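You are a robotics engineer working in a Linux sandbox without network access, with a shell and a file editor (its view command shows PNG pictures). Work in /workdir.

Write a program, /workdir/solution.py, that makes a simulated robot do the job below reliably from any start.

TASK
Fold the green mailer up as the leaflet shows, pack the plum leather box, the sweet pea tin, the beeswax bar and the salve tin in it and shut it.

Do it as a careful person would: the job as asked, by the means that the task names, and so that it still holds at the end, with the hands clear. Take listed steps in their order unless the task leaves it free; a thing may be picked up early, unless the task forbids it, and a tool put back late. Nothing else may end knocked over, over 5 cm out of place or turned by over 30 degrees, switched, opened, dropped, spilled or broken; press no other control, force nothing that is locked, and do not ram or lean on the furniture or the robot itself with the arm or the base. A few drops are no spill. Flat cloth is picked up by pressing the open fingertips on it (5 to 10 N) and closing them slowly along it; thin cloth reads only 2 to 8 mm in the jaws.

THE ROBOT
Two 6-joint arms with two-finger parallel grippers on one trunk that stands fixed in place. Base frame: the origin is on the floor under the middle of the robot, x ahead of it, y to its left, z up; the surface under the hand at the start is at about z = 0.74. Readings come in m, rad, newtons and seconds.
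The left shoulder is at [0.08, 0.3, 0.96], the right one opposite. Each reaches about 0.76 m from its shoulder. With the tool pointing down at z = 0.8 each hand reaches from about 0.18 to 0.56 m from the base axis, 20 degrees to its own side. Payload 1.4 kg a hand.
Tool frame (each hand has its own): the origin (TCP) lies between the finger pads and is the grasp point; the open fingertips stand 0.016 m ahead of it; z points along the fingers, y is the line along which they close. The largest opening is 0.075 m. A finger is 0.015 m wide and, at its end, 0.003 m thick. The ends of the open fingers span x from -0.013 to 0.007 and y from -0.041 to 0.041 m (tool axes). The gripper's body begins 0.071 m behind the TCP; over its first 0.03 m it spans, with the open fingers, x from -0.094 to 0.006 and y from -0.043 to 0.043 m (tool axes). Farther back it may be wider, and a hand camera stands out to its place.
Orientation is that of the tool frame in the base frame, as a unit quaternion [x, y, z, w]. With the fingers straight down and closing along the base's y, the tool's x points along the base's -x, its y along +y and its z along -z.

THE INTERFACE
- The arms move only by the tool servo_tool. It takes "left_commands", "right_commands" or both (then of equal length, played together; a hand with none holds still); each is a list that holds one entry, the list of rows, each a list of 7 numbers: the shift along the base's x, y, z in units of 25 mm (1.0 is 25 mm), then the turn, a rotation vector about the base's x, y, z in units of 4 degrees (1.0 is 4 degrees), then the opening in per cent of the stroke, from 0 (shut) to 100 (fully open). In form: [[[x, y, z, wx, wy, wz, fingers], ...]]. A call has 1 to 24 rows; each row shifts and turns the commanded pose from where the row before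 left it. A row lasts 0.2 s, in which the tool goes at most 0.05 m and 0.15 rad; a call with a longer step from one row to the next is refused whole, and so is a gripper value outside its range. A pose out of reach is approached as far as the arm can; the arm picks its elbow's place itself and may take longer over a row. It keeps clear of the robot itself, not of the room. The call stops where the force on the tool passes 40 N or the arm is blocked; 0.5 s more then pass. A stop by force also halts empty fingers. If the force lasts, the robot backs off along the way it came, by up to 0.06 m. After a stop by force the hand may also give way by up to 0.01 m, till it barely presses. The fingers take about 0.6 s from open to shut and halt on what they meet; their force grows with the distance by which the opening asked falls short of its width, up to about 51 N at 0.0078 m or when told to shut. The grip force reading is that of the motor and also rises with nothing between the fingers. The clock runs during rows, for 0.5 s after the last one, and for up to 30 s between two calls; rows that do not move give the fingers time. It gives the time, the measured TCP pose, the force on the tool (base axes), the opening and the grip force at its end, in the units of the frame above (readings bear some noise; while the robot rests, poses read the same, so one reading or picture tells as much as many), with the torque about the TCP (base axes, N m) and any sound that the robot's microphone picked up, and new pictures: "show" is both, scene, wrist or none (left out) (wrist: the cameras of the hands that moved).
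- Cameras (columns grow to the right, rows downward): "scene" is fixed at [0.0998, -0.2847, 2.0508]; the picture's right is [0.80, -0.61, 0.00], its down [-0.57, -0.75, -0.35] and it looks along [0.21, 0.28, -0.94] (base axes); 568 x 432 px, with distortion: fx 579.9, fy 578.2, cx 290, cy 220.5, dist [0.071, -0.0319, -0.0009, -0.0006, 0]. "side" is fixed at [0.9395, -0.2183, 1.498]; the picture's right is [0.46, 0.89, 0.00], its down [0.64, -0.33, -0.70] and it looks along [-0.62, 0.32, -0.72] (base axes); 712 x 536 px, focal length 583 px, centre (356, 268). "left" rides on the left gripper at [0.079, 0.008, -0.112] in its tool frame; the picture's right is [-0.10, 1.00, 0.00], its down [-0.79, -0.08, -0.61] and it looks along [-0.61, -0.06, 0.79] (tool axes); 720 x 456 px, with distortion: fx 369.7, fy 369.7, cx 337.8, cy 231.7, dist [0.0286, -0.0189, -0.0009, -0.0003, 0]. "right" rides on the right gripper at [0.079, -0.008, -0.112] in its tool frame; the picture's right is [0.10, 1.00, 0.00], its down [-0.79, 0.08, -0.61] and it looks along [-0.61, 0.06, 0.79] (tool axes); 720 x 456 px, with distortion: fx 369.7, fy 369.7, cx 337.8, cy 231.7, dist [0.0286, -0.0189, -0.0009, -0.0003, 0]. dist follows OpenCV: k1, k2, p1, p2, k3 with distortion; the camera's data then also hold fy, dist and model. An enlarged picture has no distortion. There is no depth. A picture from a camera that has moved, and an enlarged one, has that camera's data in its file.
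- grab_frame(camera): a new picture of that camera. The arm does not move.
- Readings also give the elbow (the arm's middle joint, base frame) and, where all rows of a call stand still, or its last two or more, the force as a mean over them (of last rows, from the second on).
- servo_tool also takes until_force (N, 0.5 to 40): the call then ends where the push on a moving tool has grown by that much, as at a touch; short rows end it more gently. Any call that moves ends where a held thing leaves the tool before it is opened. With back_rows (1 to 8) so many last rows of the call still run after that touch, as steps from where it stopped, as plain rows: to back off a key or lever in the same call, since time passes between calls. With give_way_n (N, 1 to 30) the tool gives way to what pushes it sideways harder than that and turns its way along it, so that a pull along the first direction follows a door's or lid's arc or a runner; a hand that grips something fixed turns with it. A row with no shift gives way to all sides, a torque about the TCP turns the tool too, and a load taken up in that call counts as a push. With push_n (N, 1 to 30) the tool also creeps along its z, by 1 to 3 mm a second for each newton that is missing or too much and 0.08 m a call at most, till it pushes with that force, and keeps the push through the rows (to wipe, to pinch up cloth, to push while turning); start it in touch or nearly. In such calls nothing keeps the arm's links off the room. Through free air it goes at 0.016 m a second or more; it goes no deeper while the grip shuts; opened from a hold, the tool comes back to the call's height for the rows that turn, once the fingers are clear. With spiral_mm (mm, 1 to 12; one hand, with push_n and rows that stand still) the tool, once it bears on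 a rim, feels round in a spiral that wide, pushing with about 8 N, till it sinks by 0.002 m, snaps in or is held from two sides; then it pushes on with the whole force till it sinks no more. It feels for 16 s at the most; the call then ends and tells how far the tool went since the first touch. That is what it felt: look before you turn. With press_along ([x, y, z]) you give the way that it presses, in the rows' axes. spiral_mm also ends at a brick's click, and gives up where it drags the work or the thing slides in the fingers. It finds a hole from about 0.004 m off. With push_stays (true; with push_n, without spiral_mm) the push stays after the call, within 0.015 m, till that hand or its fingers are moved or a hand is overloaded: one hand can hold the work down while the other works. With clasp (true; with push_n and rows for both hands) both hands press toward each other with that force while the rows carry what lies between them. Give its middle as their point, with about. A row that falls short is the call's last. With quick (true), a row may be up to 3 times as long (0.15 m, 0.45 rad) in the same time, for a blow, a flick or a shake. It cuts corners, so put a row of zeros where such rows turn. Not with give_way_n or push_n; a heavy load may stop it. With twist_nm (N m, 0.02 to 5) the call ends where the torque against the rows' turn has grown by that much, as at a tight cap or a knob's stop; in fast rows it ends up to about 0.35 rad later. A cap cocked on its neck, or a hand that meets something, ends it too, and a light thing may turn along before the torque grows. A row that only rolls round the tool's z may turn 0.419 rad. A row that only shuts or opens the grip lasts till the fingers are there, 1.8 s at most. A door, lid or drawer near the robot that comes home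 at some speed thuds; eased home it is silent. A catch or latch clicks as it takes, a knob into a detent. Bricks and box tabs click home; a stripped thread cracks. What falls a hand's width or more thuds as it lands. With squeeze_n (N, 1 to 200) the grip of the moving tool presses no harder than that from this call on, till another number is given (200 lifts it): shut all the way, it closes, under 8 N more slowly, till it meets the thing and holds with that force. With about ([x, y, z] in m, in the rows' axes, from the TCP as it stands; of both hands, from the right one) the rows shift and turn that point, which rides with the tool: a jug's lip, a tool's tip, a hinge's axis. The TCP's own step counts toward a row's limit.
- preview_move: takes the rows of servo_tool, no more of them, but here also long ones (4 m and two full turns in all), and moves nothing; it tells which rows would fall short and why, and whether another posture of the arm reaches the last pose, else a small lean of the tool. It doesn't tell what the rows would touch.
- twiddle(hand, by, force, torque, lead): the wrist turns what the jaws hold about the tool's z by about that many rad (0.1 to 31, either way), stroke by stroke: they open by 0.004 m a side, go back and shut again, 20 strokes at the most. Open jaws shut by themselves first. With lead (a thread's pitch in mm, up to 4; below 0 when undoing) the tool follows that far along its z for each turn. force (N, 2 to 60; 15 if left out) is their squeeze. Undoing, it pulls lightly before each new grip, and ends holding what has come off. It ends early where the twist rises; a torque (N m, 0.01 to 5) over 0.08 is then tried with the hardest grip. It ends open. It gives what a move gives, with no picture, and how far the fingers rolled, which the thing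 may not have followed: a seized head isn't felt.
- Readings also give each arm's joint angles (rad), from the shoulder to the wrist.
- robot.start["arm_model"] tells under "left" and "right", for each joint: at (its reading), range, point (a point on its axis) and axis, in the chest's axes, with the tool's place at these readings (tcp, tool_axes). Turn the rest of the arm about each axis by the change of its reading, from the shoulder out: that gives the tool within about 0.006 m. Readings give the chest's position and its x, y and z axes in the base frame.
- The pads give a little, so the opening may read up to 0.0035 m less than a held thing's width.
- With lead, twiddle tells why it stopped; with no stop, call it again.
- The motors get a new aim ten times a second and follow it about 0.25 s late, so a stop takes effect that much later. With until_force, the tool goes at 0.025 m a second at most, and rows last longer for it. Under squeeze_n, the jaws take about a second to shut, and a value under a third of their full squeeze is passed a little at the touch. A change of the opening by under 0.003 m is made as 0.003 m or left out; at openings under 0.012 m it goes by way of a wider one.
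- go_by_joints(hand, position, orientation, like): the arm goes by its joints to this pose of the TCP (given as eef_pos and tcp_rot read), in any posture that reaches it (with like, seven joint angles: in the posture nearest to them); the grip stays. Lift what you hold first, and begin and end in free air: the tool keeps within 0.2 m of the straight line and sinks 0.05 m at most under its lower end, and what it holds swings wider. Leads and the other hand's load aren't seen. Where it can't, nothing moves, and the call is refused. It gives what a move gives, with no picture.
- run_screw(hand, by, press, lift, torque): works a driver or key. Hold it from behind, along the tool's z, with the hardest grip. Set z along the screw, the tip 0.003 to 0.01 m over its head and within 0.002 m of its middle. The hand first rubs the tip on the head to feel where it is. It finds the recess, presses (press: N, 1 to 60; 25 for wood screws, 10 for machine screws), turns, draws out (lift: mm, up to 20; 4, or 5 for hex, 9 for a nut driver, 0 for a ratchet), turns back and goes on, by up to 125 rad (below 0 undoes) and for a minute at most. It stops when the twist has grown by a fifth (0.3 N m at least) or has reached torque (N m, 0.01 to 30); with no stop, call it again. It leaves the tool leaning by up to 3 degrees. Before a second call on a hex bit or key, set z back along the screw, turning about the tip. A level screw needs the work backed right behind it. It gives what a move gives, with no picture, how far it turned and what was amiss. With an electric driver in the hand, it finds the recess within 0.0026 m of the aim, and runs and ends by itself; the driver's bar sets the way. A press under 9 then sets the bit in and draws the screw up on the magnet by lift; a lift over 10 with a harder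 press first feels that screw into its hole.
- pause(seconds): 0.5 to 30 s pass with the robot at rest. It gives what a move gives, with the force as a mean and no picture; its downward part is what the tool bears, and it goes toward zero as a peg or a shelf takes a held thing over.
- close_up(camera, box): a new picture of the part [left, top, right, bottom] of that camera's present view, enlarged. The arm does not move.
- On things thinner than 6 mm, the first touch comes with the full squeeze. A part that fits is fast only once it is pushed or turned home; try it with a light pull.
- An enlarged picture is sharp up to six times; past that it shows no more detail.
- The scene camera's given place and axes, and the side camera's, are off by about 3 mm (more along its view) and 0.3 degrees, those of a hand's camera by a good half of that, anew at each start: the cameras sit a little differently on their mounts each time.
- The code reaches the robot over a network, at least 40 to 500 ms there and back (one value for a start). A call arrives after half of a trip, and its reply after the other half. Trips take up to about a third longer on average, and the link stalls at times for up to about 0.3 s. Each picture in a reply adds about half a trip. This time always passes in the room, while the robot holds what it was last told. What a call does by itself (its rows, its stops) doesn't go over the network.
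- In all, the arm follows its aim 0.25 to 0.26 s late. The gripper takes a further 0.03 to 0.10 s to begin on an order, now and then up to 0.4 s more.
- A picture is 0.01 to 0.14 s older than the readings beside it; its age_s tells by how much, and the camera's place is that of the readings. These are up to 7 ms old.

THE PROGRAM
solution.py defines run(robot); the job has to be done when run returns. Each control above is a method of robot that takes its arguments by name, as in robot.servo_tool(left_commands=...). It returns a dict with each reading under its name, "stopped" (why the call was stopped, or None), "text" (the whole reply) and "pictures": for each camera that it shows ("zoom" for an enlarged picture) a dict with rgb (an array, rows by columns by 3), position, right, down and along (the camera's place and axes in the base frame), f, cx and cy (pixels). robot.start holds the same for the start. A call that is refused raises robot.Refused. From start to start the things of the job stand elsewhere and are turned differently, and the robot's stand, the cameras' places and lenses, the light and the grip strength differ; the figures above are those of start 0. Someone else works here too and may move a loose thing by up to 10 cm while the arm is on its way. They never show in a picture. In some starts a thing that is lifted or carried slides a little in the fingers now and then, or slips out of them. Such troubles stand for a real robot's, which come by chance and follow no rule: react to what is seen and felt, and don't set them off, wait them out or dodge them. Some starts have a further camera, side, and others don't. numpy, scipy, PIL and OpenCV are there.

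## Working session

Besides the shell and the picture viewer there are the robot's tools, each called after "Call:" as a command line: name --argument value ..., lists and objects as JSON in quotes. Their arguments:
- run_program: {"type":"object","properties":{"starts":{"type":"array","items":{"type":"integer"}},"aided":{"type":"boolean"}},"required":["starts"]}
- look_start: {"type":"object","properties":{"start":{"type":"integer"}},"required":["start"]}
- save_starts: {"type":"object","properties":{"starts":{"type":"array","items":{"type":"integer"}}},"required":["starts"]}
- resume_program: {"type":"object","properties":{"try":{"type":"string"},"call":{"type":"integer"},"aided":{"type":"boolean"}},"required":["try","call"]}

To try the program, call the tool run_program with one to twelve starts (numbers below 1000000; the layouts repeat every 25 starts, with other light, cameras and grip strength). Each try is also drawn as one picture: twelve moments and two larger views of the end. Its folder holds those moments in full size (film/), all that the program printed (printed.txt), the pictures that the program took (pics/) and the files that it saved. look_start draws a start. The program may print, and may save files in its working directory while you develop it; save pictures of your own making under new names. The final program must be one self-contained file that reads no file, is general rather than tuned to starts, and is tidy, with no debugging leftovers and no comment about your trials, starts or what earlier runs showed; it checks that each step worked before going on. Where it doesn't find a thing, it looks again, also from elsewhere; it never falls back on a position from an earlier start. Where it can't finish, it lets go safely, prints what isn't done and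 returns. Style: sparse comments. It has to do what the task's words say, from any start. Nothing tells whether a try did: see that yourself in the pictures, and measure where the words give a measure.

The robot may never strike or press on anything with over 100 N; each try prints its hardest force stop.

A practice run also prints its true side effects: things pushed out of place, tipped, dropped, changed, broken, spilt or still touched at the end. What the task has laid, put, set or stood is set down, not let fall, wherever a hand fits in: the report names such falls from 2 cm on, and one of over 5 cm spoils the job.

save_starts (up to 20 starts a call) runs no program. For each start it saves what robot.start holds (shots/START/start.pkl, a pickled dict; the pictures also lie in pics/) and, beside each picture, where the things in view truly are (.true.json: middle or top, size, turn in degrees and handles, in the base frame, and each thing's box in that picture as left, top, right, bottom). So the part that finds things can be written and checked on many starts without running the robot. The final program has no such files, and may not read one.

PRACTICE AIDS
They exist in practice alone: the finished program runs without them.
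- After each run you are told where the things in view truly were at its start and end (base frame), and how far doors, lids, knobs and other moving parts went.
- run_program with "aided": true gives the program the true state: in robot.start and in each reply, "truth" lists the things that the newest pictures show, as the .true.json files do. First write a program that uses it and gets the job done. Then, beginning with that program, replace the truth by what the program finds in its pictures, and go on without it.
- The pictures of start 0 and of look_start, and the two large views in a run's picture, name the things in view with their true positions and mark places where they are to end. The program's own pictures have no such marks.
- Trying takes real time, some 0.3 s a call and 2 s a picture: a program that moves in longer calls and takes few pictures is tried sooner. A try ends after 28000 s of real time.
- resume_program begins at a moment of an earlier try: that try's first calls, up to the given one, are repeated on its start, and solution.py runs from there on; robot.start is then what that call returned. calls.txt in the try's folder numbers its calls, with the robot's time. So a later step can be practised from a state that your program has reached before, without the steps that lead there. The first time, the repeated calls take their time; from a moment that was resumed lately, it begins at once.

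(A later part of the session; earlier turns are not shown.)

```bash
cd /workdir; cat src/d_view.py src/f_sight.py src/h_job.py
```

```text
CHEST = pose(p=(0, 0, 0.96))
CORNERS = np.array([[a, b, c] for a in (-1, 1) for b in (-1, 1) for c in (-1, 1)])


class View:
    """A picture with its camera, and its pixels sorted by colour."""

    def __init__(self, camera, picture, arm=None):
        axes = np.c_[picture['right'], picture['down'], picture['along']]
        self.camera, self.T = camera, pose(Rot.from_matrix(axes).as_matrix(), picture['position'])
        self.mount, self.q = (inv(joint_frames(camera, arm.q)[0]) @ self.T, arm.links) if arm else (self.T, None)
        self.f = np.array([picture['f'], picture.get('fy') or picture['f']])
        self.c = np.array([picture['cx'], picture['cy']]) - 0.5
        self.dist = np.zeros(5) if picture.get('dist') is None else np.array(picture['dist'], float)
        self.rgb = cv2.GaussianBlur(np.asarray(picture['rgb'], np.float32), (0, 0), 0.7)
        self.shape = self.rgb.shape[:2]
        r, g, b = cv2.split(self.rgb)
        self.tint = g - np.maximum(r, b)
        self.green = self.tint / (self.rgb.max(-1) + 12)
        self.hidden = np.zeros(self.shape, np.uint8)

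    def pixels(self, X):
        """Pixels of points given in the camera's frame."""
        z = np.maximum(X[..., 2], 0.004)
        x, y = X[..., 0] / z, X[..., 1] / z
        k1, k2, p1, p2, k3 = self.dist
        r2 = np.minimum(x * x + y * y, 1.8)
        g = 1 + r2 * (k1 + r2 * (k2 + r2 * k3))
        xy = np.stack([x * g + p1 * 2 * x * y + p2 * (r2 + 2 * x * x), y * g + p1 * (r2 + 2 * y * y) + p2 * 2 * x * y], -1)
        return xy * self.f + self.c

    def project(self, X):
        return self.pixels(apply(inv(self.T), X))

    def depth(self, X):
        return (X - self.T[:3, 3]) @ self.T[:3, 2]

    def sample(self, image, uv, outside=0):
        flat = np.ascontiguousarray(uv, np.float32).reshape(-1, 2)
        padded = np.resize(flat, (max(1, -(-len(flat) // 1000)), 1000, 2))
        got = cv2.remap(image, padded, None, cv2.INTER_LINEAR, borderMode=cv2.BORDER_CONSTANT, borderValue=outside)
        return got.reshape((-1,) + image.shape[2:])[:len(flat)].reshape(uv.shape[:-1] + image.shape[2:])

    def shows(self, uv):
        return self.sample(self.hidden, uv, 1) == 0

    def hide(self, balls, boxes):
        self.hidden[:] = 0
        if self.camera in HANDS:
            self.hidden[int(0.775 * self.shape[0]):] = 1
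        for X, radii in balls:
            for uv, z, r in zip(self.project(X), self.depth(X), radii):
                if z > r + 0.03 and np.abs(uv).max() < 3000:
                    cv2.circle(self.hidden, tuple(np.round(uv).astype(int)), int(self.f[0] * (1.15 * r + 0.003) / z), 1, -1)
        for T, half in boxes:
            X = apply(T, CORNERS * half)
            if self.depth(X).min() > 0.03:
                cv2.fillConvexPoly(self.hidden, cv2.convexHull(np.clip(self.project(X), -9e3, 9e3).astype(np.int32)), 1)
        self.greenness = cv2.resize(np.clip(self.green / 0.04 - 1, -1, 1) * (self.hidden == 0), None, fx=0.5, fy=0.5, interpolation=cv2.INTER_AREA)

    def cover(self, poses):
        """The green less the other colours within the panels' outlines, in square metres at one metre."""
        inside = np.zeros(self.greenness.shape, np.uint8)
        for name, T in poses.items():
            X = apply(inv(self.T) @ T, PANELS[name].corners)
            X = X[X[:, 2] > 0.03]
            if len(X) > 2:
                corners = np.clip(self.pixels(X) - 0.5, -4e3, 4e3) * 8
                cv2.fillConvexPoly(inside, cv2.convexHull(corners.astype(np.int32)), 1, shift=4)
        return self.greenness[inside > 0].sum() * 4 / self.f.prod()

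    def edges(self, poses, names):
        """For each panel: the points where its face should be seen to end, and the way out in the picture."""
        eye, found = self.T[:3, 3], []
        for name in names:
            panel, T = PANELS[name], poses[name]
            spots = panel.spots + CARD * EZ * (apply(inv(T), eye)[2] > 0)
            X, out = apply(T, spots), panel.normals @ T[:3, :3].T
            sight = eye - X
            sight /= np.linalg.norm(sight, axis=1)[:, None]
            uv, scale = self.project(X), self.f[0] / np.maximum(self.depth(X), 0.01)
            along = np.cross(T[:3, 2], out)
            t = self.project(X + 0.001 * along) - uv
            n = np.c_[t[:, 1], -t[:, 0]] / (np.linalg.norm(t, axis=1)[:, None] + 1e-9)
            n *= np.where(((self.project(X + 0.001 * out) - uv) * n).sum(1) < 0, -1, 1)[:, None]
            ok = (self.depth(X) > 0.04) & self.shows(uv) & (np.abs(sight @ T[:3, 2]) * scale > 70)
            across = np.cross(along, sight)
            across *= (np.sign((across * out).sum(1)) / (np.linalg.norm(across, axis=1) + 1e-9))[:, None]
            rim = np.abs((across @ T[:3, 2])) * CARD * scale * ((sight * out).sum(1) > 0) * panel.cut
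            found.append((name, spots[ok], X[ok], uv[ok], n[ok], across[ok] / scale[ok, None], rim[ok]))
        edges = []
        for name, spots, X, uv, n, pixel, rim in found:
            if len(X):
                front = first_hit(eye, np.r_[X - 2 * pixel, X + 2.5 * pixel], poses, name).reshape(2, -1)
                ok = (front.min(0) > 0.998) & ((rim > 1.3) | (front[1] == np.inf))
                edges.append((name, spots[ok], uv[ok], n[ok]))
        return edges

    def green_ends(self, uv, n, reach):
        """How far along n the nearest end of the green lies; nan where there is none within reach."""
        most = int(reach.max())
        offsets = np.arange(-most - 3, most + 4)
        line = uv[:, None] + offsets[:, None] * n[:, None]
        green, tint, clear = self.sample(self.green, line), self.sample(self.tint, line), self.shows(line)
        drop = tint[:, 2:-4] - tint[:, 4:-2]
        before, after = np.maximum(green[:, :-6], green[:, 1:-5]), np.minimum(green[:, 4:-2], green[:, 5:-1])
        good = (before > 0.06) & (after < 0.45 * before) & clear[:, :-6] & clear[:, 6:] & (drop > 3)
        good[:, 1:-1] &= (drop[:, 1:-1] >= drop[:, :-2]) & (drop[:, 1:-1] > drop[:, 2:])
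        good[:, [0, -1]] = False
        good &= np.abs(offsets[3:-3]) <= reach[:, None]
        k = np.clip(np.where(good, np.abs(offsets[3:-3]), 1e3).argmin(1), 1, 2 * most - 1)
        a, b, c = (drop[np.arange(len(k)), k + d] for d in (-1, 0, 1))
        return np.where(good.any(1), offsets[k + 3] + 0.5 * (a - c) / np.minimum(a - 2 * b + c, -1e-6), np.nan)


def twists(axes, points):
    return np.c_[axes, np.cross(points, axes)]


def slides(axes):
    return np.c_[np.zeros((len(axes), 3)), axes]


def nudge(T, d):
    return T @ pose(rot(d[3:], 1), d[:3])


class Belief:
    """What is known of the joints' offsets, the cameras' places, the mailer's place and its fold angles."""

    def __init__(self):
        def mount(shift, turn):
            return [shift / 1000] * 3 + [rad(turn)] * 3

        parts = {'place': [0.015, 0.015, rad(3)], 'scene': mount(5, 0.3), 'side': mount(5, 0.3), 'trunk': mm(5, 3, 3, 3, 5, 25)}
        for hand in HANDS:
            parts.update({hand + ' joints': mm(20, 8, 10, 32, 30, 50), hand: mount(1.7, 0.2), hand + ' play': mount(0.6, 0.14)})
        parts.update({name: [rad(0.1)] for name in FOLDS})
        ends = np.cumsum([len(part) for part in parts.values()])
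        self.at = {name: slice(end - len(part), end) for (name, part), end in zip(parts.items(), ends)}
        self.first = np.concatenate(list(parts.values()))
        self.x, self.P = np.zeros(ends[-1]), np.diag(self.first ** 2)
        self['trunk'][:] = mm(0, 1, -3, 0, -24, 0)
        for hand in HANDS:
            self[hand + ' joints'][:] = mm(0, 10, -6, 0, 0, 0)

    def __getitem__(self, name):
        return self.x[self.at[name]]

    def set(self, name, value, sigma):
        at = self.at[name]
        self.x[at], self.P[at], self.P[:, at] = value, 0, 0
        self.P[at, at] = np.diag(np.broadcast_to(np.square(sigma), at.stop - at.start))

    def loosen(self, name, sigma):
        at = self.at[name]
        self.P[at, at] += np.diag(np.broadcast_to(np.square(sigma), at.stop - at.start))

    def doubt(self, name):
        return np.sqrt(np.diag(self.P)[self.at[name]])

    @property
    def M(self):
        x, y, yaw = self['place']
        return pose(rot(EZ, yaw), (x, y, TABLE_Z))

    @property
    def angles(self):
        return {name: float(deg(self[name][0])) for name in FOLDS}

    def poses(self, changes=None):
        return panel_poses(self.M, {**self.angles, **(changes or {})})

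    @property
    def trunk(self):
        return nudge(CHEST, self['trunk']) @ inv(CHEST)

    def tool(self, hand, q):
        return self.trunk @ joint_frames(hand, q + self[hand + ' joints'])[0]

    def joints(self, hand, T):
        return solve_joints(hand, inv(self.trunk) @ T) - self[hand + ' joints']

    def aim(self, view):
        """Put the view's camera where it is believed to be; returns how each unknown moves the world in it."""
        camera, moves = view.camera, np.zeros((len(self.x), 6))
        if camera in HANDS:
            T, points, axes = joint_frames(camera, view.q + self[camera + ' joints'])
            view.T = nudge(self.trunk @ T @ view.mount, self[camera] + self[camera + ' play'])
            moves[self.at[camera + ' joints']] = -twists(axes @ self.trunk[:3, :3].T, apply(self.trunk, points))
            moves[self.at['trunk']] = -np.r_[slides(np.eye(3)), twists(np.eye(3), CHEST[:3, 3])]
        else:
            view.T = nudge(view.mount, self[camera])
        axes = view.T[:3, :3].T
        for name in (camera, camera + ' play'):
            if name in self.at:
                moves[self.at[name]] = -np.r_[slides(axes), twists(axes, view.T[:3, 3])]
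        moves[self.at['place']] = np.r_[slides([EX, EY]), twists([EZ], self.M[:3, 3])]
        return moves

    def rows(self, view, moves, poses, name, spots, n):
        X = apply(poses[name], spots)
        uv = view.project(X)
        slope = np.stack([((view.project(X + 1e-4 * e) - uv) * n).sum(1) / 1e-4 for e in np.eye(3)], 1)
        moves = moves.copy()
        for fold in PANELS[name].chain:
            T = poses[fold]
            moves[self.at[fold]] = twists([T[:3, :3] @ PANELS[fold].axis], apply(T, PANELS[fold].point))
        return np.c_[np.cross(X, slope), slope] @ moves.T, np.hypot(0.6, 0.0004 * np.linalg.norm(slope, axis=1))

    def fit(self, views, schedule=(1, 0.7, 0.5, 0.3, 0.17, 0.08, 0, 0)):
        """Fit all unknowns to the card's edges; returns for each panel how many were expected and found."""
        for hand in HANDS:
            self.set(hand + ' play', 0, self.first[self.at[hand + ' play']])
        prior, root = self.x.copy(), np.linalg.cholesky(self.P + 1e-14 * np.eye(len(self.x)))
        H, u = np.eye(len(prior)), np.zeros(len(prior))
        for share in schedule:
            poses, parts, tally = self.poses(), [], {name: np.zeros(2) for name in PANELS}
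            for view in views:
                moves = self.aim(view)
                for name, spots, uv, n in view.edges(poses, PANELS):
                    if len(spots):
                        J, noise = self.rows(view, moves, poses, name, spots, n)
                        J = J @ root
                        reach = np.clip(2.5 * share * np.linalg.norm(J, axis=1), 2 + 2 * noise, 55)
                        off = view.green_ends(uv, n, reach)
                        ok = np.isfinite(off)
                        tally[name] += len(ok), (np.abs(off[ok]) < 2.5 * noise[ok]).sum()
                        parts.append((J[ok], off[ok], np.maximum(noise, reach / 5)[ok]))
            if not parts:
                break
            J, off, scale = (np.concatenate(part) for part in zip(*parts))
            step = np.zeros(len(u))
            for _ in range(6):
                w = 0.25 / (scale ** 2 + (off - J @ step) ** 2)
                H = J.T @ (w[:, None] * J) + np.eye(len(u))
                step = np.linalg.solve(H, J.T @ (w * off) - u)
            u += step
            self.x = prior + root @ u
        self.P = root @ np.linalg.solve(H, root.T)
        for view in views:
            self.aim(view)
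        return tally

    def probes(self, view):
        """Points that should look green (+1) and points round them that should not (-1), in the mailer's frame."""
        poses = self.poses()
        inner = [apply(poses[name], (panel.spots - 0.008 * panel.normals)[::4]) for name, panel in PANELS.items() if 'top' not in name]
        outer = [apply(poses[name], (panel.spots + 0.012 * panel.normals)[::3]) for name, panel in PANELS.items()]
        inner, outer = np.concatenate(inner), np.concatenate(outer)
        outer = outer[first_hit(view.T[:3, 3], outer, poses) == np.inf]
        weights = np.r_[np.full(len(inner), 1 / len(inner)), np.full(len(outer), -1 / max(len(outer), 1))]
        return apply(inv(self.M), np.r_[inner, outer]), weights

    def search(self, views, span, turn):
        """Move the mailer to where its shape covers the green best; returns how well, from -1 to 1."""
        for step in (0.016, 0.004):
            shifts = np.arange(-span, span + 1e-6, step)
            shifts = np.stack(np.meshgrid(shifts, shifts, [0]), -1).reshape(-1, 1, 3)
            turns = steps(-turn, turn, 5 * step)
            score, seen = np.zeros((2, len(turns), len(shifts)))
            for view in views:
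                X, weights = self.probes(view)
                for k, angle in enumerate(turns):
                    uv = view.project(apply(self.M @ pose(rot(EZ, angle)), X) + shifts)
                    score[k] += view.sample(view.greenness, uv / 2) @ weights
                    seen[k] += view.shows(uv) @ np.abs(weights)
            k, best = np.unravel_index((score / np.sqrt(seen + 0.3)).argmax(), score.shape)
            self.x[self.at['place']] += (*shifts[best, 0, :2], turns[k])
            span, turn = step, 5 * step
        self.set('place', self['place'].copy(), (0.005, 0.005, 0.025))
        return score[k, best] / (seen[k, best] + 0.1)

    def support(self, views, changes):
        """How well the pictures bear these fold angles out, by outline and by edges."""
        names = [name for name, panel in PANELS.items() if set(changes) & set(panel.chain)]
        poses, score = self.poses(changes), 0
        for view in views:
            score += view.cover(poses) * max(view.depth(self.M[:3, 3]), 0.15) ** 2 / 3e-5
            edges = view.edges(poses, names)
            if sum(len(edge[1]) for edge in edges):
                X = np.concatenate([apply(poses[name], spots) for name, spots, _, _ in edges])
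                uv, n = (np.concatenate([edge[k] for edge in edges]) for k in (2, 3))
                reach = 2 + 0.0025 * view.f[0] / view.depth(X)
                off = np.nan_to_num(view.green_ends(uv, n, reach), nan=99)
                score += (np.maximum(1 - (off / reach) ** 2, 0) - 0.3).sum()
        return score

    def scan(self, views, fold):
        """Set a fold to the angle that the pictures bear out best."""
        now, doubt = deg(self[fold][0]), max(deg(self.doubt(fold)[0]), 2)

        def best(angles):
            return max(angles, key=lambda angle: self.support(views, {fold: angle}) - 2.5 * np.log1p(((angle - now) / doubt) ** 2 / 2))

        rough = best([now, *steps(max(now - 70, -30), min(now + 50, 130), 4)])
        self.set(fold, rad(best(rough + np.arange(-3, 4))), rad(min(doubt, 3)))

    def refit(self, views, folds=()):
        """Fit, with a search for these folds' angles and for whatever is not seen where it should be."""
        for name in FOLDS:
            self.loosen(name, rad(np.clip(abs(self.angles[name]) / 8, 0.3, 2)))
        self.loosen('place', (0.001, 0.001, 0.005))
        for fold in folds:
            self.scan(views, fold)
        for span in (0.016, 0.128, None):
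            x, P = self.x.copy(), self.P.copy()
            tally = self.fit(views)
            lost = [name for name in FOLDS if poor(sum(tally[other] for other in FOLDS if name in PANELS[other].chain))]
            astray = poor(sum(count for name, count in tally.items() if abs(sum(self.angles[fold] for fold in PANELS[name].chain)) < 4))
            if not span or len(views) < 2 or not astray and (span > 0.1 or not lost):
                return tally
            self.x, self.P = x, P
            for view in views:
                self.aim(view)
            if astray:
                self.search(views, span, 4 * span)
            for fold in lost:
                self.scan(views, fold)


def poor(count):
    return count[1] < 0.55 * count[0] - 2


class Sight(Rig):
    """Keeps the belief up to date from pictures."""

    def __init__(self, robot):
        super().__init__(robot)
        self.things, self.fixtures, self.fixed = {}, [], {}

    def view(self, camera, picture):
        view = View(camera, picture, self.arms.get(camera))
        self.belief.aim(view)
        balls = [body(hand, arm.links + self.belief[hand + ' joints'], arm.gap, FINE) for hand, arm in self.arms.items()]
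        view.hide([(apply(self.belief.trunk, X[0]), radii) for X, radii in balls], STAND[:1] + list(self.things.values()))
        return view

    def grab(self, camera):
        return self.view(camera, self.call('grab_frame', camera=camera)['pictures'][camera])

    def zoom(self, camera, points):
        """An enlarged view of these points by a fixed camera."""
        whole = self.fixed[camera]
        uv, size = whole.project(points), np.array(whole.shape[::-1])
        half = np.clip((np.ptp(uv, axis=0) / size).max() + 0.06, 0.17, 1) * size / 2
        middle = np.clip((uv.min(0) + uv.max(0)) / 2, half, size - half)
        box = [int(v) for v in (*(middle - half), *(middle + half))]
        return self.view(camera, self.call('close_up', camera=camera, box=box)['pictures']['zoom'])

    def outline(self):
        return np.concatenate([apply(T, PANELS[name].spots[::6]) for name, T in self.belief.poses().items()])

    def look(self, cameras=None, folds=()):
        """Refit the mailer to new pictures, after a search over the angles of the folds named."""
        views = [self.grab(camera) if camera in HANDS else self.zoom(camera, self.outline())
                 for camera in cameras or (*self.fixed, *HANDS)]
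        return self.belief.refit(views, folds)


class Job(Work):
    def find_mailer(self, views):
        belief = self.belief
        belief.set('place', (0.38, 0, 0), belief.first[belief.at['place']])
        if belief.search(views, 0.208, rad(45)) < 0.4:
            return False
        seen, found = sum(belief.fit(views).values())
        return found > max(40, 0.5 * seen)

    def lookouts(self, turn, lean, height, aside):
        """Clear poses from which the hands' cameras see the blank."""
        middle, space, aims = apply(self.belief.M, (0.03, 0, 0)), self.space(), {}
        for hand, s in SIDE.items():
            R = rot(EZ, -s * rad(turn)) @ DOWN @ rot(EY, rad(lean[0])) @ rot(EX, s * rad(lean[1]))
            wanted = middle + 0.11 * R[:, 0] * (1, 1, 0) + (0, s * aside, height)
            offsets = np.array(list(product(steps(-0.1, 0.1, 0.025), s * steps(0, 0.12, 0.03), (0, 0.03))))
            T = pose(R, wanted + offsets)
            cost = space.cost(hand, T, SPAN, 0.012) + 1e3 * (s * (T[:, 1, 3] - middle[1] / 2) < 0.12)
            aims[hand] = Aim(T[(cost + 100 * np.linalg.norm(offsets, axis=1)).argmin()], SPAN)
            space = space.beside(hand, aims[hand].T, SPAN)
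        return aims

    def survey(self):
        pictures = self.robot.start['pictures']
        self.fixed = {camera: self.view(camera, pictures[camera]) for camera in ('scene', 'side') if camera in pictures}
        if not self.find_mailer([self.fixed['scene']]):
            self.move({hand: [Aim(shifted(arm.T, 0.03 * EZ)), PARKED[hand]] for hand, arm in self.arms.items()})
            if not self.find_mailer([self.grab(camera) for camera in self.fixed]):
                raise Failure('the flat mailer was not found')
        else:
            self.belief.fit([self.view(camera, picture) for camera, picture in pictures.items() if camera != 'scene'])
        M = self.belief.M
        self.fixtures = [(M @ pose(rot(EY, rad(27)), (0.335, 0, 0)) @ pose(p=(0.1, 0, 0.1)), mm(100, 500, 260)),
                         (M @ pose(p=(0.1, -0.65, 0)), mm(400, 200, 150))]
        for arm in self.arms.values():
            arm.aim = Aim(arm.T, STROKE)
        for lookout in ((100, (10, 10), 0.1, 0.06), (30, (0, -14), 0.13, 0.08), (85, (-12, 0), 0.08, 0.03)):
            self.arrange(self.lookouts(*lookout))
            self.look(HANDS)
```

```bash
cd /workdir; sed -n 1,260p src/g_work.py
```

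```text
def facing(z, x):
    z = unit(z)
    x = unit(x - z * (z @ x))
    return np.c_[x, np.cross(z, x), z]


def by_tip(R, point, tip=TIP):
    return pose(R, point - R @ tip)


def upright(most):
    return ORIENTATIONS[-ORIENTATIONS[:, 2, 2] > np.cos(rad(most))]


def crease(fold, angle, rest):
    """About the torque that holds a crease at this angle."""
    return PANELS[fold].length * (0.75 + angle / 400) * min((angle - rest) / (12 + 0.8 * max(rest, 0)), 1)


def rest_after(angle):
    return 0.58 * (angle - 12)


DIRECTIONS = np.array([unit(d) for d in product((-1, -0.4, 0, 0.4, 1), repeat=3) if max(map(abs, d)) == 1])
HOLD, CLAMP, BRIDGE, SQUEEZE, SPAN = 20, 14, 22, 28, 0.07
ROUTES = ((0.02, 12), (0.008, 150), (0.002, 150))
# Rolling a side: angles of its two top creases, the fingertip's place on the inner wall, tilt, push, drag, the outer finger's place.
ROLL = ((23, 9, 36, 11, 2, 0.5, 200), (30, 9, 26, 11, 3, 1, 200), (55, 9, 24, 11, 3.6, 0.5, 200), (80, 10, 24, 12, 4.3, 0.5, 200),
        (95, 18, 24, 12, 4.6, 1, 132), (93, 42, 29, 9, 4.3, 2, 126), (92, 62, 36, 4, 3.5, 2, 117), (90, 80, 42, 0, 3, 2, 111))
STEPWISE = False
SIDES = {hand: [f'{hand} {name}' for name in ('outer', 'top', 'inner')] for hand in HANDS}
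HOLDING = np.array([rot(EZ, rad(turn)) @ DOWN @ rot(EY, rad(lean)) for turn in range(0, 360, 30) for lean in (-12, 0, 12, 24)])
PARKED = {hand: Aim(pose(facing(-EZ, np.array([-0.5, s, 0])), (0.31, 0.3 * s, 0.93)), 0.04) for hand, s in SIDE.items()}


class Plan:
    """A stroke of one hand from a free entry on, with the pose in which the other hand holds the mailer down."""

    def __init__(self, cost, hand, entry, path, hold=None):
        self.cost, self.hand, self.entry, self.path, self.hold = cost, hand, entry, path, hold


class Key:
    """A moment of a stroke across a crease. The fingertip's place and its push are given outward and up."""

    def __init__(self, state, tip, tilt, gap, push):
        self.state, self.tip, self.tilt, self.gap, self.push = state, np.array(tip), tilt, gap, push


def best_plan(plans, what, good=10):
    found = []
    for plan in filter(None, plans):
        found.append(plan)
        if plan.cost < good:
            break
    if not found:
        raise Failure(f'no hand can get at the {what}')
    return min(found, key=lambda plan: plan.cost)


class Hands(Sight):
    """Travel through free space, and holding the mailer down."""

    holding, depth = None, 0

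    def space(self, changes=None, without=()):
        panels = {name: T for name, T in self.belief.poses(changes).items() if name not in without}
        return Space(panels, self.fixtures + list(self.things.values()))

    def grips(self, hand):
        return self.holding == hand and self.depth > 0

    def room(self, hand, changes=None, without=(), alone=False):
        """The space of a working hand, beside the other one where that grips a wall or is to be parked."""
        other, space = OTHER[hand], self.space(changes, without)
        aim = self.arms[other].aim if self.grips(other) else PARKED[other] if alone else None
        return space.beside(other, aim.T, aim.gap, aim.push) if aim else space

    def ways(self, goals):
        """Clear ways for the hands, taken in the order given, or None."""
        now, ways, alone = {hand: arm.aim for hand, arm in self.arms.items()}, {}, self.space()
        for hand, goal in goals.items():
            other, gap = now[OTHER[hand]], goal.gap
            space = alone.beside(OTHER[hand], other.T, other.gap, other.push)
            if space.cost(hand, goal.T[None], gap)[0] > alone.cost(hand, goal.T[None], gap)[0] + TIGHT:
                return None
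            gaps = {now[hand].gap, gap}
            way = next(filter(None, (route(hand, now[hand].T, goal.T, gaps, space, *ask) for ask in ROUTES)), None)
            if not way:
                return None
            near = sum(space.cost(hand, np.array(way), max(gaps), extra) > 30 for extra in (0.018, 0.035))
            pace = 0.45 + 0.45 * np.max([np.pad(near, 2)[k:k + len(way)] for k in (1, 2, 3)], 0)
            ways[hand] = [Aim(T, gap if k > len(way) // 3 else now[hand].gap, rows=pace[k]) for k, T in enumerate(way)] + [goal]
            now[hand] = goal
        return ways

    def together(self, ways):
        balls = []
        for hand, way in ways.items():
            at = spread(self.arms[hand].aim, way, 0.045, 0.135)[1]
            balls.append(body(hand, solve_joints(hand, np.array([at(t).T for t in np.arange(1, 20) / 20])), STROKE, COARSE))
        return apart(*balls).min() > ARM_MARGIN

    def arrange(self, goals, last=False):
        """Bring the hands to these aims through free space."""
        goals = {hand: goal for hand, goal in goals.items()
                 if max(*distance(self.arms[hand].aim.T, goal.T), abs(self.arms[hand].aim.gap - goal.gap)) > 1e-4}
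        if not goals:
            return
        if self.holding in goals:
            self.let_go()
        ways = self.ways(goals) or len(goals) > 1 and self.ways(dict(reversed(goals.items())))
        if not ways:
            if last:
                raise Failure('there is no clear way for the hands')
            self.arrange({hand: PARKED[hand] for hand in HANDS if hand in goals or not self.grips(hand)}, True)
            return self.arrange(goals, True)
        for batch in [ways] if len(ways) > 1 and self.together(ways) else [dict([way]) for way in ways.items()]:
            self.move(batch, 0.045, 0.135)

    def way_off(self, hand, T, gap, space):
        """The nearest free pose to which a hand gets straight from where it touches."""
        lengths = np.arange(0.007, 0.08, 0.007)
        poses = pose(p=DIRECTIONS[:, None] * lengths[:, None]) @ T
        pierced = space.pierced(hand, np.concatenate([[[T]] * len(poses), poses], 1), gap)
        best = np.argsort(space.cost(hand, poses[:, 1], gap, 0.009) + 1e4 * pierced[:, 3])[:36]
        poses = poses[best]
        cost = space.cost(hand, poses.reshape(-1, 4, 4), gap, 0.009).reshape(poses.shape[:2]) + 1e4 * pierced[best]
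        total = np.cumsum(cost, 1) / 4 + 6 * cost + 400 * lengths + 3 * (poses[:, -1:, :3, 3] - T[:3, 3]) @ T[:3, 2] / lengths[-1]
        return poses[:, 2:].reshape(-1, 4, 4)[total[:, 2:].argmin()]

    def holder(self, hand, names, spaces, points, pushes):
        """The best pose in which an open hand holds the mailer down against these pushes, its lack of room and its drawbacks."""
        M, poses = self.belief.M, self.belief.poses()
        grid = np.array([(x, y, CARD) for x in np.arange(-0.05, 0.26, 0.025) for y in np.arange(-0.224, 0.23, 0.032)])
        T = M @ by_tip(HOLDING[None], grid[:, None]).reshape(-1, 4, 4)
        if self.holding == hand:
            T = np.r_[T, [self.arms[hand].aim.T]]
        for jaw in (1, -1):
            tips = T[:, :3] @ (0, jaw * SPAN / 2, TIP[2], 1)
            T = T[np.min([PANELS[name].beyond(apply(inv(poses[name]), tips)[:, :2]) for name in names], 0) < -0.009]
        twist = np.abs(np.cross(T[:, None, :3, 3] - points, pushes)[..., 2]).max(1)
        wish = (twist / 0.12) ** 2 + (deg(np.arccos(-T[:, 2, 2])) / 8) ** 2 + 4 * np.any(T != self.arms[hand].aim.T, (1, 2))
        strokes = np.stack([pose(p=0.03 * EZ) @ T] + [T] * len(spaces), 1)
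        best, worst = choose(hand, strokes, [Station(spaces[0], SPAN)] + [Station(space, SPAN, -HOLD * EZ) for space in spaces], wish)
        return T[best], worst, wish[best]

    def held(self, cost, hand, entry, path, states, supports=('floor',)):
        """The plan for a stroke through these states with a hold by the other hand, or None."""
        if self.grips(OTHER[hand]):
            return Plan(cost, hand, entry, path)
        spaces = [self.space(state).beside(hand, aim.T, aim.gap, aim.push) for state, aim in zip(states, path)]
        points, pushes = np.array([apply(aim.T, TIP) for aim in path]), np.array([aim.push for aim in path])
        hold, tight, drawback = self.holder(OTHER[hand], supports, spaces, points, pushes)
        log('   plan', hand, round(cost), round(tight), round(drawback, 1), (apply(inv(self.belief.M), hold[:3, 3]) * 1000).round())
        return Plan(cost + tight + drawback, hand, entry, path, hold) if tight < TIGHT else None

    def begin(self, plan, force=HOLD):
        """Go to the plan's entry, hold the mailer down, look from close by and move the plan to where the mailer is seen."""
        other, before, goals = OTHER[plan.hand], self.belief.M, {plan.hand: plan.entry}
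        if plan.hold is None:
            if not self.grips(other):
                goals = {other: PARKED[other], **goals}
        elif self.holding != other or np.any(plan.hold != self.arms[other].aim.T):
            goals[other] = Aim(shifted(plan.hold, 0.03 * EZ), SPAN)
        self.arrange(goals)
        if plan.hold is not None and self.holding != other:
            self.arrange({other: Aim(shifted(plan.hold, 0.03 * EZ), SPAN)})
            self.move({other: [Aim(shifted(plan.hold, 0.009 * EZ))]}, 0.012)
            self.touch({other: [Aim(plan.hold), Aim(plan.hold, SPAN, -2 * EZ, 3), Aim(plan.hold, SPAN, -force * EZ)]})
            self.holding, self.depth = other, 0
        self.look([plan.hand])
        change = self.belief.M @ inv(before)
        return [Aim(change @ aim.T, aim.gap, change[:3, :3] @ aim.push) for aim in plan.path]

    def touch(self, paths):
        """A slow move into contact; a force stop at the first touch is no harm."""
        try:
            self.move(paths, 0.003)
        except Stopped:
            self.move(paths, 0.002)

    def let_go(self):
        hand = self.holding
        if hand:
            T, self.holding = self.arms[hand].aim.T, None
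            if self.arms[hand].aim.gap < 0.005:
                self.move({hand: [Aim(T, push=-EZ / 2)]})
                self.arms[hand].contact = TIP
                self.move({hand: [Aim(T, min(self.arms[hand].gap + 0.024, STROKE))]}, squeeze_n=200)
                self.move({hand: [Aim(shifted(T, -self.depth * T[:3, 2]))]}, 0.015)
            else:
                self.move({hand: [Aim(T, push=-2 * EZ), Aim(shifted(T, 0.005 * EZ), rows=1.5), Aim(shifted(T, 0.03 * EZ))]}, 0.02)
            self.arms[hand].contact = TIP

    def creased(self, state):
        for fold, angle in state.items():
            self.belief.set(fold, max(self.belief[fold][0], rad(rest_after(angle))), rad(4 + angle / 25))


class Work(Hands):
    """The strokes that fold the card."""

    def edge_keys(self, fold, name, spot, way, finger, angles, force, depth, tilt, gap, bend=()):
        """Keys that push a panel's edge up; force, depth, tilt and gap are tables over the angle."""
        keys, start, sunk = [], angles[0], None
        for angle in angles:
            state = {fold: angle, **{other: max(self.belief.angles[other], min(0.8 * (angle - start), most)) for other, most in zip(bend, (24, 11))}}
            edge = apply(panel_poses(np.eye(4), {**self.belief.angles, **state})[name], spot)
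            u, z, sunk = edge @ way, edge[2], min(edge[2], 0.015) if sunk is None else sunk
            push, deep, lean, wide = (np.interp(angle, *table) for table in (force, depth, tilt, gap))
            need = crease(fold, angle, start)
            lift = max((need - push * z) / max(u - PANELS[fold].point @ way, 0.01), -0.3 * push)
            deep, lean = max(deep / 1000, sunk), rad(lean)
            u += (finger < 0) * (0.003 + 0.107 * deep) - deep * np.sin(lean)
            keys.append(Key(state, (u, max(z - deep * np.cos(lean), 0)), deg(lean), wide / 1000, (-push, lift)))
        return keys

    def plan_across(self, hand, way, finger, keys, places, leans, touched, supports=('floor',), signs=(1, -1)):
        """The best stroke through the keys by the outer (1) or the inner (-1) finger.

        Places along the crease and pairs of first and last sideways leans come with what each costs."""
        M, first = self.belief.M, keys[0]
        out, along = M[:3, :3] @ way, M[:3, :3] @ np.cross(EZ, way)
        keys = [Key(first.state, first.tip + offset, first.tilt, first.gap, (0, 0)) for offset in ((0.011, 0.035), (0.011, 0))] + keys
        shares = np.clip((np.array([max(key.state.values()) + sum(key.state.values()) for key in keys]) - 50) / 90, 0, 1)
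        strokes, wish = [], []
        for (place, dislike), sign, (start, end, strain) in product(places, signs, leans):
            strokes.append([])
            wish.append(dislike + strain)
            for key, share in zip(keys, shares):
                lean = start + share * (end - start)
                R = rot(along, rad(key.tilt)) @ rot(out, rad(lean)) @ facing(-EZ, sign * along)
                tip = TIP + (0.006 * np.clip(-sign * lean / 4, -1, 1) * (1 - share), finger * sign * key.gap / 2, 0)
                strokes[-1].append(by_tip(R, M[:3, 3] + key.tip[0] * out + place * along + key.tip[1] * EZ, tip))
        pushes = [key.push[0] * out + key.push[1] * EZ for key in keys]
        stations = [Station(self.room(hand, key.state, touched * (k > 1)), key.gap, push) for k, (key, push) in enumerate(zip(keys, pushes))]
        best, worst = choose(hand, np.array(strokes), stations, wish)
        log('   across', hand, round(worst), round(wish[best], 1), str(list(product(places, signs, leans))[best]).replace('np.float64', ''))
        if worst < TIGHT:
            entry, *path = (Aim(T, key.gap, push) for T, key, push in zip(strokes[best], keys, pushes))
            return self.held(worst + wish[best], hand, entry, path, [key.state for key in keys[1:]], supports)

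    def meet(self, plan, force=HOLD):
        """Set a finger against the edge; returns the rest of the stroke, moved to where the edge was felt."""
        hand, (beside, edge, *arc) = plan.hand, self.begin(plan, force)
        out = unit(beside.T[:3, 3] - edge.T[:3, 3])
        down = -2 * EZ * (apply(beside.T, TIP)[2] < TABLE_Z + 0.006)
        self.move({hand: [Aim(shifted(beside.T, 0.008 * EZ))]}, 0.012)
        self.settle([hand], 0.004)
        self.touch({hand: [Aim(beside.T, push=down)]})
        if not down.any():
            return [edge, *arc]
        self.move({hand: [Aim(edge.T, push=0.75 * down), Aim(edge.T, push=edge.push + down / 2)]}, 0.005)
        miss = self.arms[hand].T[:3, 3] - edge.T[:3, 3]
        log('   miss', (miss @ self.belief.M[:3, :3] * 1000).round(1))
        if abs(miss @ out) < 0.011:
            return [Aim(shifted(aim.T, miss), aim.gap, aim.push) for aim in arc]
```

```bash
cd /workdir; sed -n 260,501p src/g_work.py; cat flow.py exp.py mk.sh
```

```text
            return [Aim(shifted(aim.T, miss), aim.gap, aim.push) for aim in arc]

    def leave(self, hand, out):
        T = self.arms[hand].aim.T
        self.move({hand: [Aim(shifted(T, d * out + h * EZ)) for d, h in ((0.003, 0), (0.014, 0.012), (0.014, 0.03))]}, 0.015)

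    def plan_pry(self, hand, wall):
        ear, way = f'{hand} {wall} ear', SIDE[hand] * EY
        keys = self.edge_keys(ear, ear, 0.1666 * way, way, 1, steps(0, 44, 9), ((0, 44), (5, 4.4)), ([0], [0]), ([0], [5]), ([0], [50]))
        places = [(SIDE[hand] * PANELS[wall].axis[1] * x, 0) for x in mm(88, 96, 104)]
        return self.plan_across(hand, way, 1, keys, places, [(a, a, (a / 3) ** 2) for a in range(-12, 13, 4)], [ear], ('floor', wall))

    def pry(self, plan):
        """Lift a flat panel by the friction of a finger pad against its edge."""
        arc = self.meet(plan)
        if arc and STEPWISE:
            for aim in arc:
                self.move({plan.hand: [aim]}, 0.009)
                self.report()
        elif arc:
            self.move({plan.hand: arc}, 0.009)
            self.report()
        self.leave(plan.hand, SIDE[plan.hand] * self.belief.M[:3, 1])

    def plan_grip(self, hand):
        """A grip on the front wall, from its present slant to upright."""
        M, s, now = self.belief.M, SIDE[hand], self.belief.angles['front']
        axis, angles = (PANELS['front'].point, EY), steps(max(now, min(now + 25, 62)), 87, 12)
        strokes, wish = [], []
        for y, lean in product((45, 60, 75), (8, 16, 24)):
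            upright = by_tip(rot(EX, -s * rad(lean)) @ facing(-EZ, s * EY), mm(-66.5, s * y, 41))
            arc = [hinge(*axis, rad(a - 90)) @ upright for a in angles]
            first = by_tip(arc[0][:3, :3], apply(hinge(*axis, rad(now - 90)) @ upright, TIP))
            strokes.append(M @ [shifted(first, -0.05 * first[:3, 2]), first, *arc])
            wish.append(((y - 60) / 10) ** 2 + ((lean - 16) / 5) ** 2)
        stations = [Station(self.room(hand, None, without, True), 0.04) for without in ([], ['front'])]
        stations += [Station(self.space({'front': a}, ['front']), 0, -CLAMP * EZ * (a > 86)) for a in angles]
        best, worst = choose(hand, np.array(strokes), stations, wish)
        log('   grip', hand, round(worst), best)
        if worst < TIGHT:
            entry, first, *arc = strokes[best]
            return Plan(worst, hand, Aim(entry, 0.04), [Aim(first, 0.04)] + [Aim(T, 0, -3 * EZ) for T in arc])

    def grip_front(self, plan):
        """Grip the front wall and stand it upright; this hand then holds the mailer."""
        hand, (first, shut, *arc) = plan.hand, self.begin(plan)
        self.move({hand: [Aim(shifted(first.T, -0.03 * first.T[:3, 2]))]}, 0.012)
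        self.settle([hand], 0.004)
        self.move({hand: [first]}, 0.012)
        self.move({hand: [Aim(first.T, 0.018), Aim(shut.T, 0, -EZ, 3)]}, rest=2, squeeze_n=40)
        self.let_go()
        self.move({hand: arc + [Aim(arc[-1].T, 0, -CLAMP * EZ)]}, 0.008, 0.06)
        self.holding, self.depth = hand, 0.045
        self.belief.set('front', rad(87), rad(3))

    def plan_bridge(self, hand):
        """The open fingers' slanted edges laid across both ears of one side, which holds the front and the back upright."""
        s, ear, now = SIDE[hand], f'{hand} back ear', self.belief.angles['back']
        angles, ears, gap = steps(now, 92, 10), [ear, f'{hand} front ear'], 0.066
        frames = [self.belief.poses({'back': a})[ear] for a in angles]
        options, strokes = list(product((36, 40, 45, 50), (-0.01, 0, 0.012), (-10, 0, 10))), []
        for lean, along, turn in options:
            R = self.belief.M[:3, :3] @ rot(EZ, rad(turn)) @ rot(EX, -s * rad(lean)) @ facing(-EZ, -s * EY)
            bar = SLANT + along * unit((-88, 0, -73)) + EY * np.sign(R[:, 1] @ self.belief.M[:3, 0]) * (gap / 2 + 0.0025)
            path = [by_tip(R, apply(frame, mm(129.5, s * 134, 1.4)), bar) for frame in frames]
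            strokes.append([shifted(path[0], 0.03 * EZ), *path])
        pushes = [-crease('back', a, now - 3) / 0.029 * frame[:3, 0] for a, frame in zip(angles, frames)]
        stations = [Station(self.room(hand), gap)] + [Station(self.room(hand, {'back': a}, ears), gap, push) for a, push in zip(angles, pushes)]
        stations[-1].push = -BRIDGE * EZ
        best, worst = choose(hand, np.array(strokes), stations, [((lean - 41) / 4) ** 2 + (along / 0.008) ** 2 + (turn / 4) ** 2 for lean, along, turn in options])
        log('   bridge', hand, round(worst), options[best])
        if worst < TIGHT:
            entry, *path = strokes[best]
            return Plan(worst, hand, Aim(entry, gap), [Aim(T, gap, push) for T, push in zip(path, pushes)])

    def bridge(self, plan):
        hand, path = plan.hand, self.begin(plan)
        self.arms[hand].contact = SLANT
        self.move({hand: [Aim(shifted(path[0].T, 0.008 * EZ))]}, 0.012)
        self.settle([hand], 0.004)
        self.move({hand: path + [Aim(path[-1].T, push=-BRIDGE * EZ, rows=3)]}, 0.006)
        self.report()
        self.let_go()
        self.holding, self.depth = hand, 0.03
        for wall in ('front', 'back'):
            self.belief.set(wall, rad(91), rad(2))

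    def plan_flap(self, hand, force=4.5, tilt=5):
        outer, top, inner = SIDES[hand]
        way = SIDE[hand] * EY
        keys = self.edge_keys(outer, inner, 0.2483 * way, way, 1, (0, 4, 9, 16, 24, 33, 44, 56), ((10, 35, 60), (force, 2.8, 1.5)),
                              ((24, 56), (0, 12)), ([0], [tilt]), ([0], [60]), (top, inner))
        leans = [(-SIDE[hand] * a, -SIDE[hand] * b, (a / 3) ** 2 + ((b - a) / 12) ** 2) for a in range(-4, 13, 4) for b in range(-8, 33, 8)]
        return self.plan_across(hand, way, 1, keys, [(x, 0) for x in mm(-16, -8, 0, 8, 16)], leans, SIDES[hand])

    def plan_side(self, hand):
        outer, top, inner = SIDES[hand]
        way = SIDE[hand] * EY
        keys = self.edge_keys(outer, inner, 0.2483 * way, way, -1, steps(self.belief.angles[outer], 80, 12), ((35, 60), (2.2, 1.4)),
                              ([0], [24]), ([0], [11]), ((35, 70), (52, 70)), (top, inner))
        for first, second, radius, tilt, force, drag, outside in ROLL:
            state = {outer: 90, top: first, inner: second}
            frame = panel_poses(np.eye(4), state)[inner]
            tip = apply(frame, (0.1831 + radius / 1000) * way)
            u, push = tip @ way + 0.003 * (first < 70), force * frame[:3, 2] + drag * frame[:3, :3] @ way
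            keys.append(Key(state, (u, tip[2]), tilt, min(outside / 1000 - u, 0.07), (min(push @ way, 0), push[2])))
        places = [(x, 0) for x in mm(-16, -8, 0, 8, 16)]
        leans = [(-SIDE[hand] * a, -SIDE[hand] * b, ((b - a) / 12) ** 2 + ((b - 32) / 12) ** 2) for a in range(0, 33, 8) for b in range(8, 41, 8)]
        return self.plan_across(hand, way, -1, keys, places, leans, [outer, top, inner, f'{hand} front ear', f'{hand} back ear'], signs=[SIDE[hand]])

    def roll_side(self, plan):
        """Pry a side up, roll its inner wall over and squeeze it home; this hand then grips the side."""
        hand, arc = plan.hand, self.meet(plan)
        out = SIDE[hand] * self.belief.M[:3, 1]
        if not arc:
            return self.leave(hand, out)
        if STEPWISE:
            self.move({hand: arc[:-5]}, 0.012)
            for aim in arc[-5:]:
                self.move({hand: [aim]}, 0.012)
                self.grab(hand)
                self.report()
        else:
            self.move({hand: arc[:-3]}, 0.012)
            self.move({hand: arc[-3:]}, 0.007)
        return self.seat(hand)

    def astride(self, hand, height):
        return self.belief.M @ by_tip(rot(EY, rad(-55)) @ DOWN, mm(20, SIDE[hand] * 104, height))

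    def seat(self, hand):
        """Pinch the rolled side shut with the jaws leaning along it, and press its tabs home with the palm."""
        high, low = self.astride(hand, 41), self.astride(hand, 30)
        self.move({hand: [Aim(high, 0.022)]}, 0.008, 0.07)
        self.report()
        self.move({hand: [Aim(high, 0)]}, rest=2, squeeze_n=30)
        self.report()
        self.arms[hand].contact = PALM
        self.move({hand: [Aim(high, 0, rows=2), Aim(low, 0, -10 * EZ, 4)]}, 0.004, squeeze_n=6)
        self.report()
        self.move({hand: [Aim(low, 0, -26 * EZ, 5)]}, rest=2)
        self.report()
        self.move({hand: [Aim(low, 0, -CLAMP * EZ, 3)]}, squeeze_n=30)
        self.let_go()
        self.holding, self.depth = hand, 0.085
        for name in SIDES[hand]:
            self.belief.set(name, rad(90), rad(3))
        return True

    def plan_hoist(self, hand, wall, angle):
        M, s, angles = self.belief.M, SIDE[hand], steps(self.belief.angles[wall], angle, 12)
        turns = np.array([hinge(PANELS[wall].point, PANELS[wall].axis, rad(a)) for a in angles])
        options = list(product((1, -1), range(-8, 49, 8)))
        grips = [by_tip(rot(EX, -s * rad(lean)) @ facing(-EZ, x * EY), mm(-100 * PANELS[wall].axis[1], s * (133 - lean / 6), 3.3 + 0.1 * abs(lean)))
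                 for x, lean in options]
        strokes = np.array([M @ turns[0] @ np.concatenate([[shifted(T, 0.04 * EZ)], inv(turns[0]) @ turns @ T]) for T in grips])
        stations = [Station(self.room(hand, alone=True), STROKE)]
        stations += [Station(self.room(hand, {wall: a}, [f'{hand} {wall} ear'], True), 0.064) for a in angles]
        best, worst = choose(hand, strokes, stations, [(lean / 12) ** 2 for _, lean in options])
        log('   hoist', hand, wall, angle, round(worst), options[best])
        if worst < TIGHT:
            entry, *path = strokes[best]
            return Plan(worst, hand, Aim(entry, STROKE), [Aim(T, STROKE, -1.3 * EZ) for T in path])

    def hoist(self, plan):
        """Start a wall's fold by taking its raised ear by both edges and turning it; returns the way it went."""
        hand, (grip, *arc) = plan.hand, self.begin(plan)
        self.move({hand: [Aim(shifted(grip.T, 0.022 * EZ))]}, 0.012)
        self.settle([hand], 0.003)
        self.move({hand: [Aim(shifted(grip.T, 0.007 * EZ))]}, 0.008)
        self.touch({hand: [Aim(grip.T, push=-EZ)]})
        self.move({hand: [Aim(grip.T, 0, -EZ)]}, rest=2, squeeze_n=SQUEEZE)
        self.holding, self.depth = hand, 0.058
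        if self.arms[hand].gap < 0.05:
            return self.let_go()
        self.move({hand: [Aim(aim.T, 0, aim.push) for aim in arc]}, 0.01, 0.08)
        self.report()
        return arc

    def behind(self, hand, names, spot, frame):
        """Puts the shut fingers, however they are turned, against the panels' outer face with their tips at the spot."""
        centres, radii, jaws = FINE[hand]
        near = (jaws != 0) & (centres[:, 2] > -0.03)
        centres, radii = centres[near] - TIP, radii[near]

        def place(R):
            X = centres @ R.transpose(0, 2, 1) @ frame[:3, :3]
            flat = (X[..., :2] + spot[:2]).reshape(-1, 2)
            over = np.min([PANELS[name].beyond(flat) for name in names], 0).reshape(X.shape[:2]) < 0.003
            sink = np.where(over, X[..., 2] + radii, 0).max(1)
            points = apply(frame, spot) - sink[:, None] * frame[:3, 2]
            return by_tip(R, points), (sink / 0.003) ** 2 + 8 * (1 + R[:, 2, 2]) ** 2 + 4 * (1 - R[:, :, 2] @ frame[:3, 2])

        return place

    def plan_push(self, hand, names, spots, states, supports=('floor',), press=0):
        frames = [self.belief.poses(state)[names[0]] for state in states]
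        spots, stations, other = np.broadcast_to(spots, (len(states), 3)), [], OTHER[hand]
        for k, (state, frame, spot) in enumerate(zip(states, frames, spots)):
            (fold, angle), = state.items()
            lever = np.linalg.norm(np.cross(spot - PANELS[fold].point, PANELS[fold].axis))
            push = crease(fold, angle, states[0][fold]) / lever * frame[:3, 2] - press * (k == len(states) - 1) * EZ
            stations.append(Station(self.room(hand, state), 0, push, self.behind(hand, names, spot, frame)))
        path, worst = steer(hand, stations)
        for again in (True, False):
            if worst > TIGHT:
                log('   steer', hand, worst)
                return None
            aims = [Aim(T, 0, station.push) for T, station in zip(path, stations)]
            plan = self.held(worst, hand, None, aims, states, supports)
            if plan:
                space = self.room(hand) if plan.hold is None else self.space().beside(other, plan.hold, SPAN, -HOLD * EZ)
                plan.entry, plan.states = Aim(self.way_off(hand, path[0], 0, space), 0), states
                return plan
            if again:
                points, pushes = np.array([T[:3, 3] for T in path]), np.array([station.push for station in stations])
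                guess = [station.space.beside(hand, by_tip(facing(f[:3, 2] * 0.3 - EZ - 0.7 * SIDE[hand] * EY, -EX), p), 0)
                         for station, f, p in zip(stations, frames, points)]
                hold = self.holder(other, supports, guess, points, pushes)[0]
                for station in stations:
                    station.space = station.space.beside(other, hold, SPAN, -HOLD * EZ)
                path, worst = steer(hand, stations)

    def push(self, plan, press=0.0):
        """Fold through the plan's states with shut fingertips."""
        hand, path = plan.hand, self.begin(plan)
        self.move({hand: path[:1]}, 0.008)
        if STEPWISE:
            for k in range(1, len(path), 2):
                self.move({hand: path[k:k + 2]}, 0.014)
                self.report()
        else:
            self.move({hand: path[1:]}, 0.014)
        last = path[-1]
        if press:
            self.move({hand: [Aim(last.T, 0, last.push + press * unit(last.push))]}, rest=1)
        self.report()
        self.creased(plan.states[-1])
        rests, other = self.belief.angles, self.arms[OTHER[hand]].aim
        back = [aim.T for aim, state in zip(path, plan.states) if any(state[fold] > rests[fold] - 25 for fold in state)]
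        off = self.way_off(hand, back[0], 0, self.space().beside(OTHER[hand], other.T, other.gap, other.push))
        self.move({hand: [Aim(T) for T in back[::-1] + [off]]}, 0.025)
def after(x,fold,*others):
    x.belief.loosen('place',[.002,.002,.015])
    for o in others: x.belief.loosen(o,rad(4))
    x.look(folds=[fold] if fold else [])
def pry_ear(x,wall,hands=HANDS):
    for k in range(3):
        p=best_plan([x.plan_pry(h,wall) for h in hands],'ear',0); ear=f'{p.hand} {wall} ear'
        x.pry(p); x.creased({ear:40}); after(x,ear)
        if x.belief.angles[ear]>9: break
    x.checkpoint(wall+'pry')
    return p.hand
def s_back(x):
    h=pry_ear(x,'back')
    p=best_plan((x.plan_hoist(h,'back',a) for a in (65,55,45)),'ear',25)
    arc=x.hoist(p)
    x.move({h:[Aim(a.T,0,-EZ/2) for a in arc[::-1][:len(arc)//2+1]]},.015,.11); x.let_go()
    x.creased({'back':55}); after(x,'back',h+' back ear'); x.checkpoint('backhoist')
def plan_back(x,h):
    s=SIDE[h]; A=[*steps(x.belief.angles['back']-1,118,12),124,128,131,140,150]; S=[{'back':a} for a in A]
    return x.plan_push(h,('back',h+' wing','lid','tuck'),[mm(np.interp(a,(85,118,124,131),(200,180,160,121)),s*np.interp(a,(50,90,131),(112,102,70)),0) for a in A],S,(OTHER[h]+' outer',OTHER[h]+' inner'),16)
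def s_push(x):
    x.push(best_plan((plan_back(x,h) for h in HANDS),'lid',40))
    after(x,'back','lid','left back ear','right back ear'); x.checkpoint('back')
def s_front(x):
    x.belief.set('left front ear',rad(15),.01); x.belief.set('right front ear',rad(15),.01)
    for a in (55,48,41):
        P=[p for p in (x.plan_hoist(h,'front',a) for h in HANDS) if p and p.cost<30]
        if P: break
    x.belief.set('left front ear',0,.01); x.belief.set('right front ear',0,.01)
    h=pry_ear(x,'front',[p.hand for p in P])
    p=best_plan((x.plan_hoist(h,'front',b) for b in (a,a-7,a-14)),'ear',40)
    x.hoist(p); x.belief.set('front',rad(a-4),rad(6)); after(x,'front',h+' front ear'); x.checkpoint('fronthoist')
    x.grip_front(best_plan([x.plan_grip(OTHER[h])],'front')); x.belief.loosen('place',[.006,.006,.03]); after(x,None,h+' front ear'); x.checkpoint('grip')
def s_ears(x):
    h=OTHER[x.holding]
    for wall in ('front','back'):
        e=f'{h} {wall} ear'; S=[{e:a} for a in steps(x.belief.angles[e]-1,158,15)]
        x.push(best_plan([x.plan_push(h,(e,),mm(-104 if wall=='front' else 93,SIDE[h]*150,0),S)],e))
        after(x,e,wall); x.checkpoint(SHORT(e))
def s_flap(x):
    global STEPWISE
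    h=OTHER[x.holding]
    for k,v in enumerate(((4.5,5),(6,8),(6,3))):
        STEPWISE=k>0 or x.stepwise
        x.pry(best_plan([x.plan_flap(h,*v)],'side')); x.creased({h+' outer':56}); after(x,h+' outer',h+' top',h+' inner')
        if x.belief.angles[h+' outer']>12: break
    STEPWISE=False; x.checkpoint(h+'flap')
def s_raise(x):
    h=OTHER[x.holding]
    if x.belief.angles['back']<83:
        S=[{'back':a} for a in steps(x.belief.angles['back']-3,95,8)]
        x.push(best_plan((x.plan_push(h,(h+' wing','lid'),mm(a,SIDE[h]*b,0),S) for a,b in ((200,104),(230,104),(175,104),(250,85))),'lid',25))
        after(x,'back','lid'); x.checkpoint('raise')
def s_bridge(x):
    x.bridge(best_plan([x.plan_bridge(OTHER[x.holding])],'ears')); after(x,None); x.checkpoint('bridge')
def s_side(x):
    global STEPWISE
    h=OTHER[x.holding]
    STEPWISE=x.stepwise
    x.roll_side(best_plan([x.plan_side(h)],'side')); STEPWISE=False
    after(x,None,'front','back'); x.checkpoint(h+'side')
@guard
def run(robot):
    x=X.restore(robot,'037_start22/ck_seat.pkl'); x.adopt(); h='left'
    x.move({h:[Aim(x.astride(h,38),.04)]},.008); x.move({h:[Aim(x.astride(h,34),0)]},rest=2,squeeze_n=30)
    x.arms[h].contact=PALM; x.move({h:[Aim(x.astride(h,30),0,-CLAMP*EZ,3)]}); x.let_go(); x.holding,x.depth=h,.085
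    after(x,None); x.checkpoint('held')
    s_flap(x); x.stepwise=True; s_side(x)
    x.let_go(); x.arrange(PARKED); x.look(); x.checkpoint('box')
#!/bin/bash
cd /workdir; cat src/[a-w]_*.py src/x_base.py $@ > solution.py; python3 -m py_compile solution.py
```

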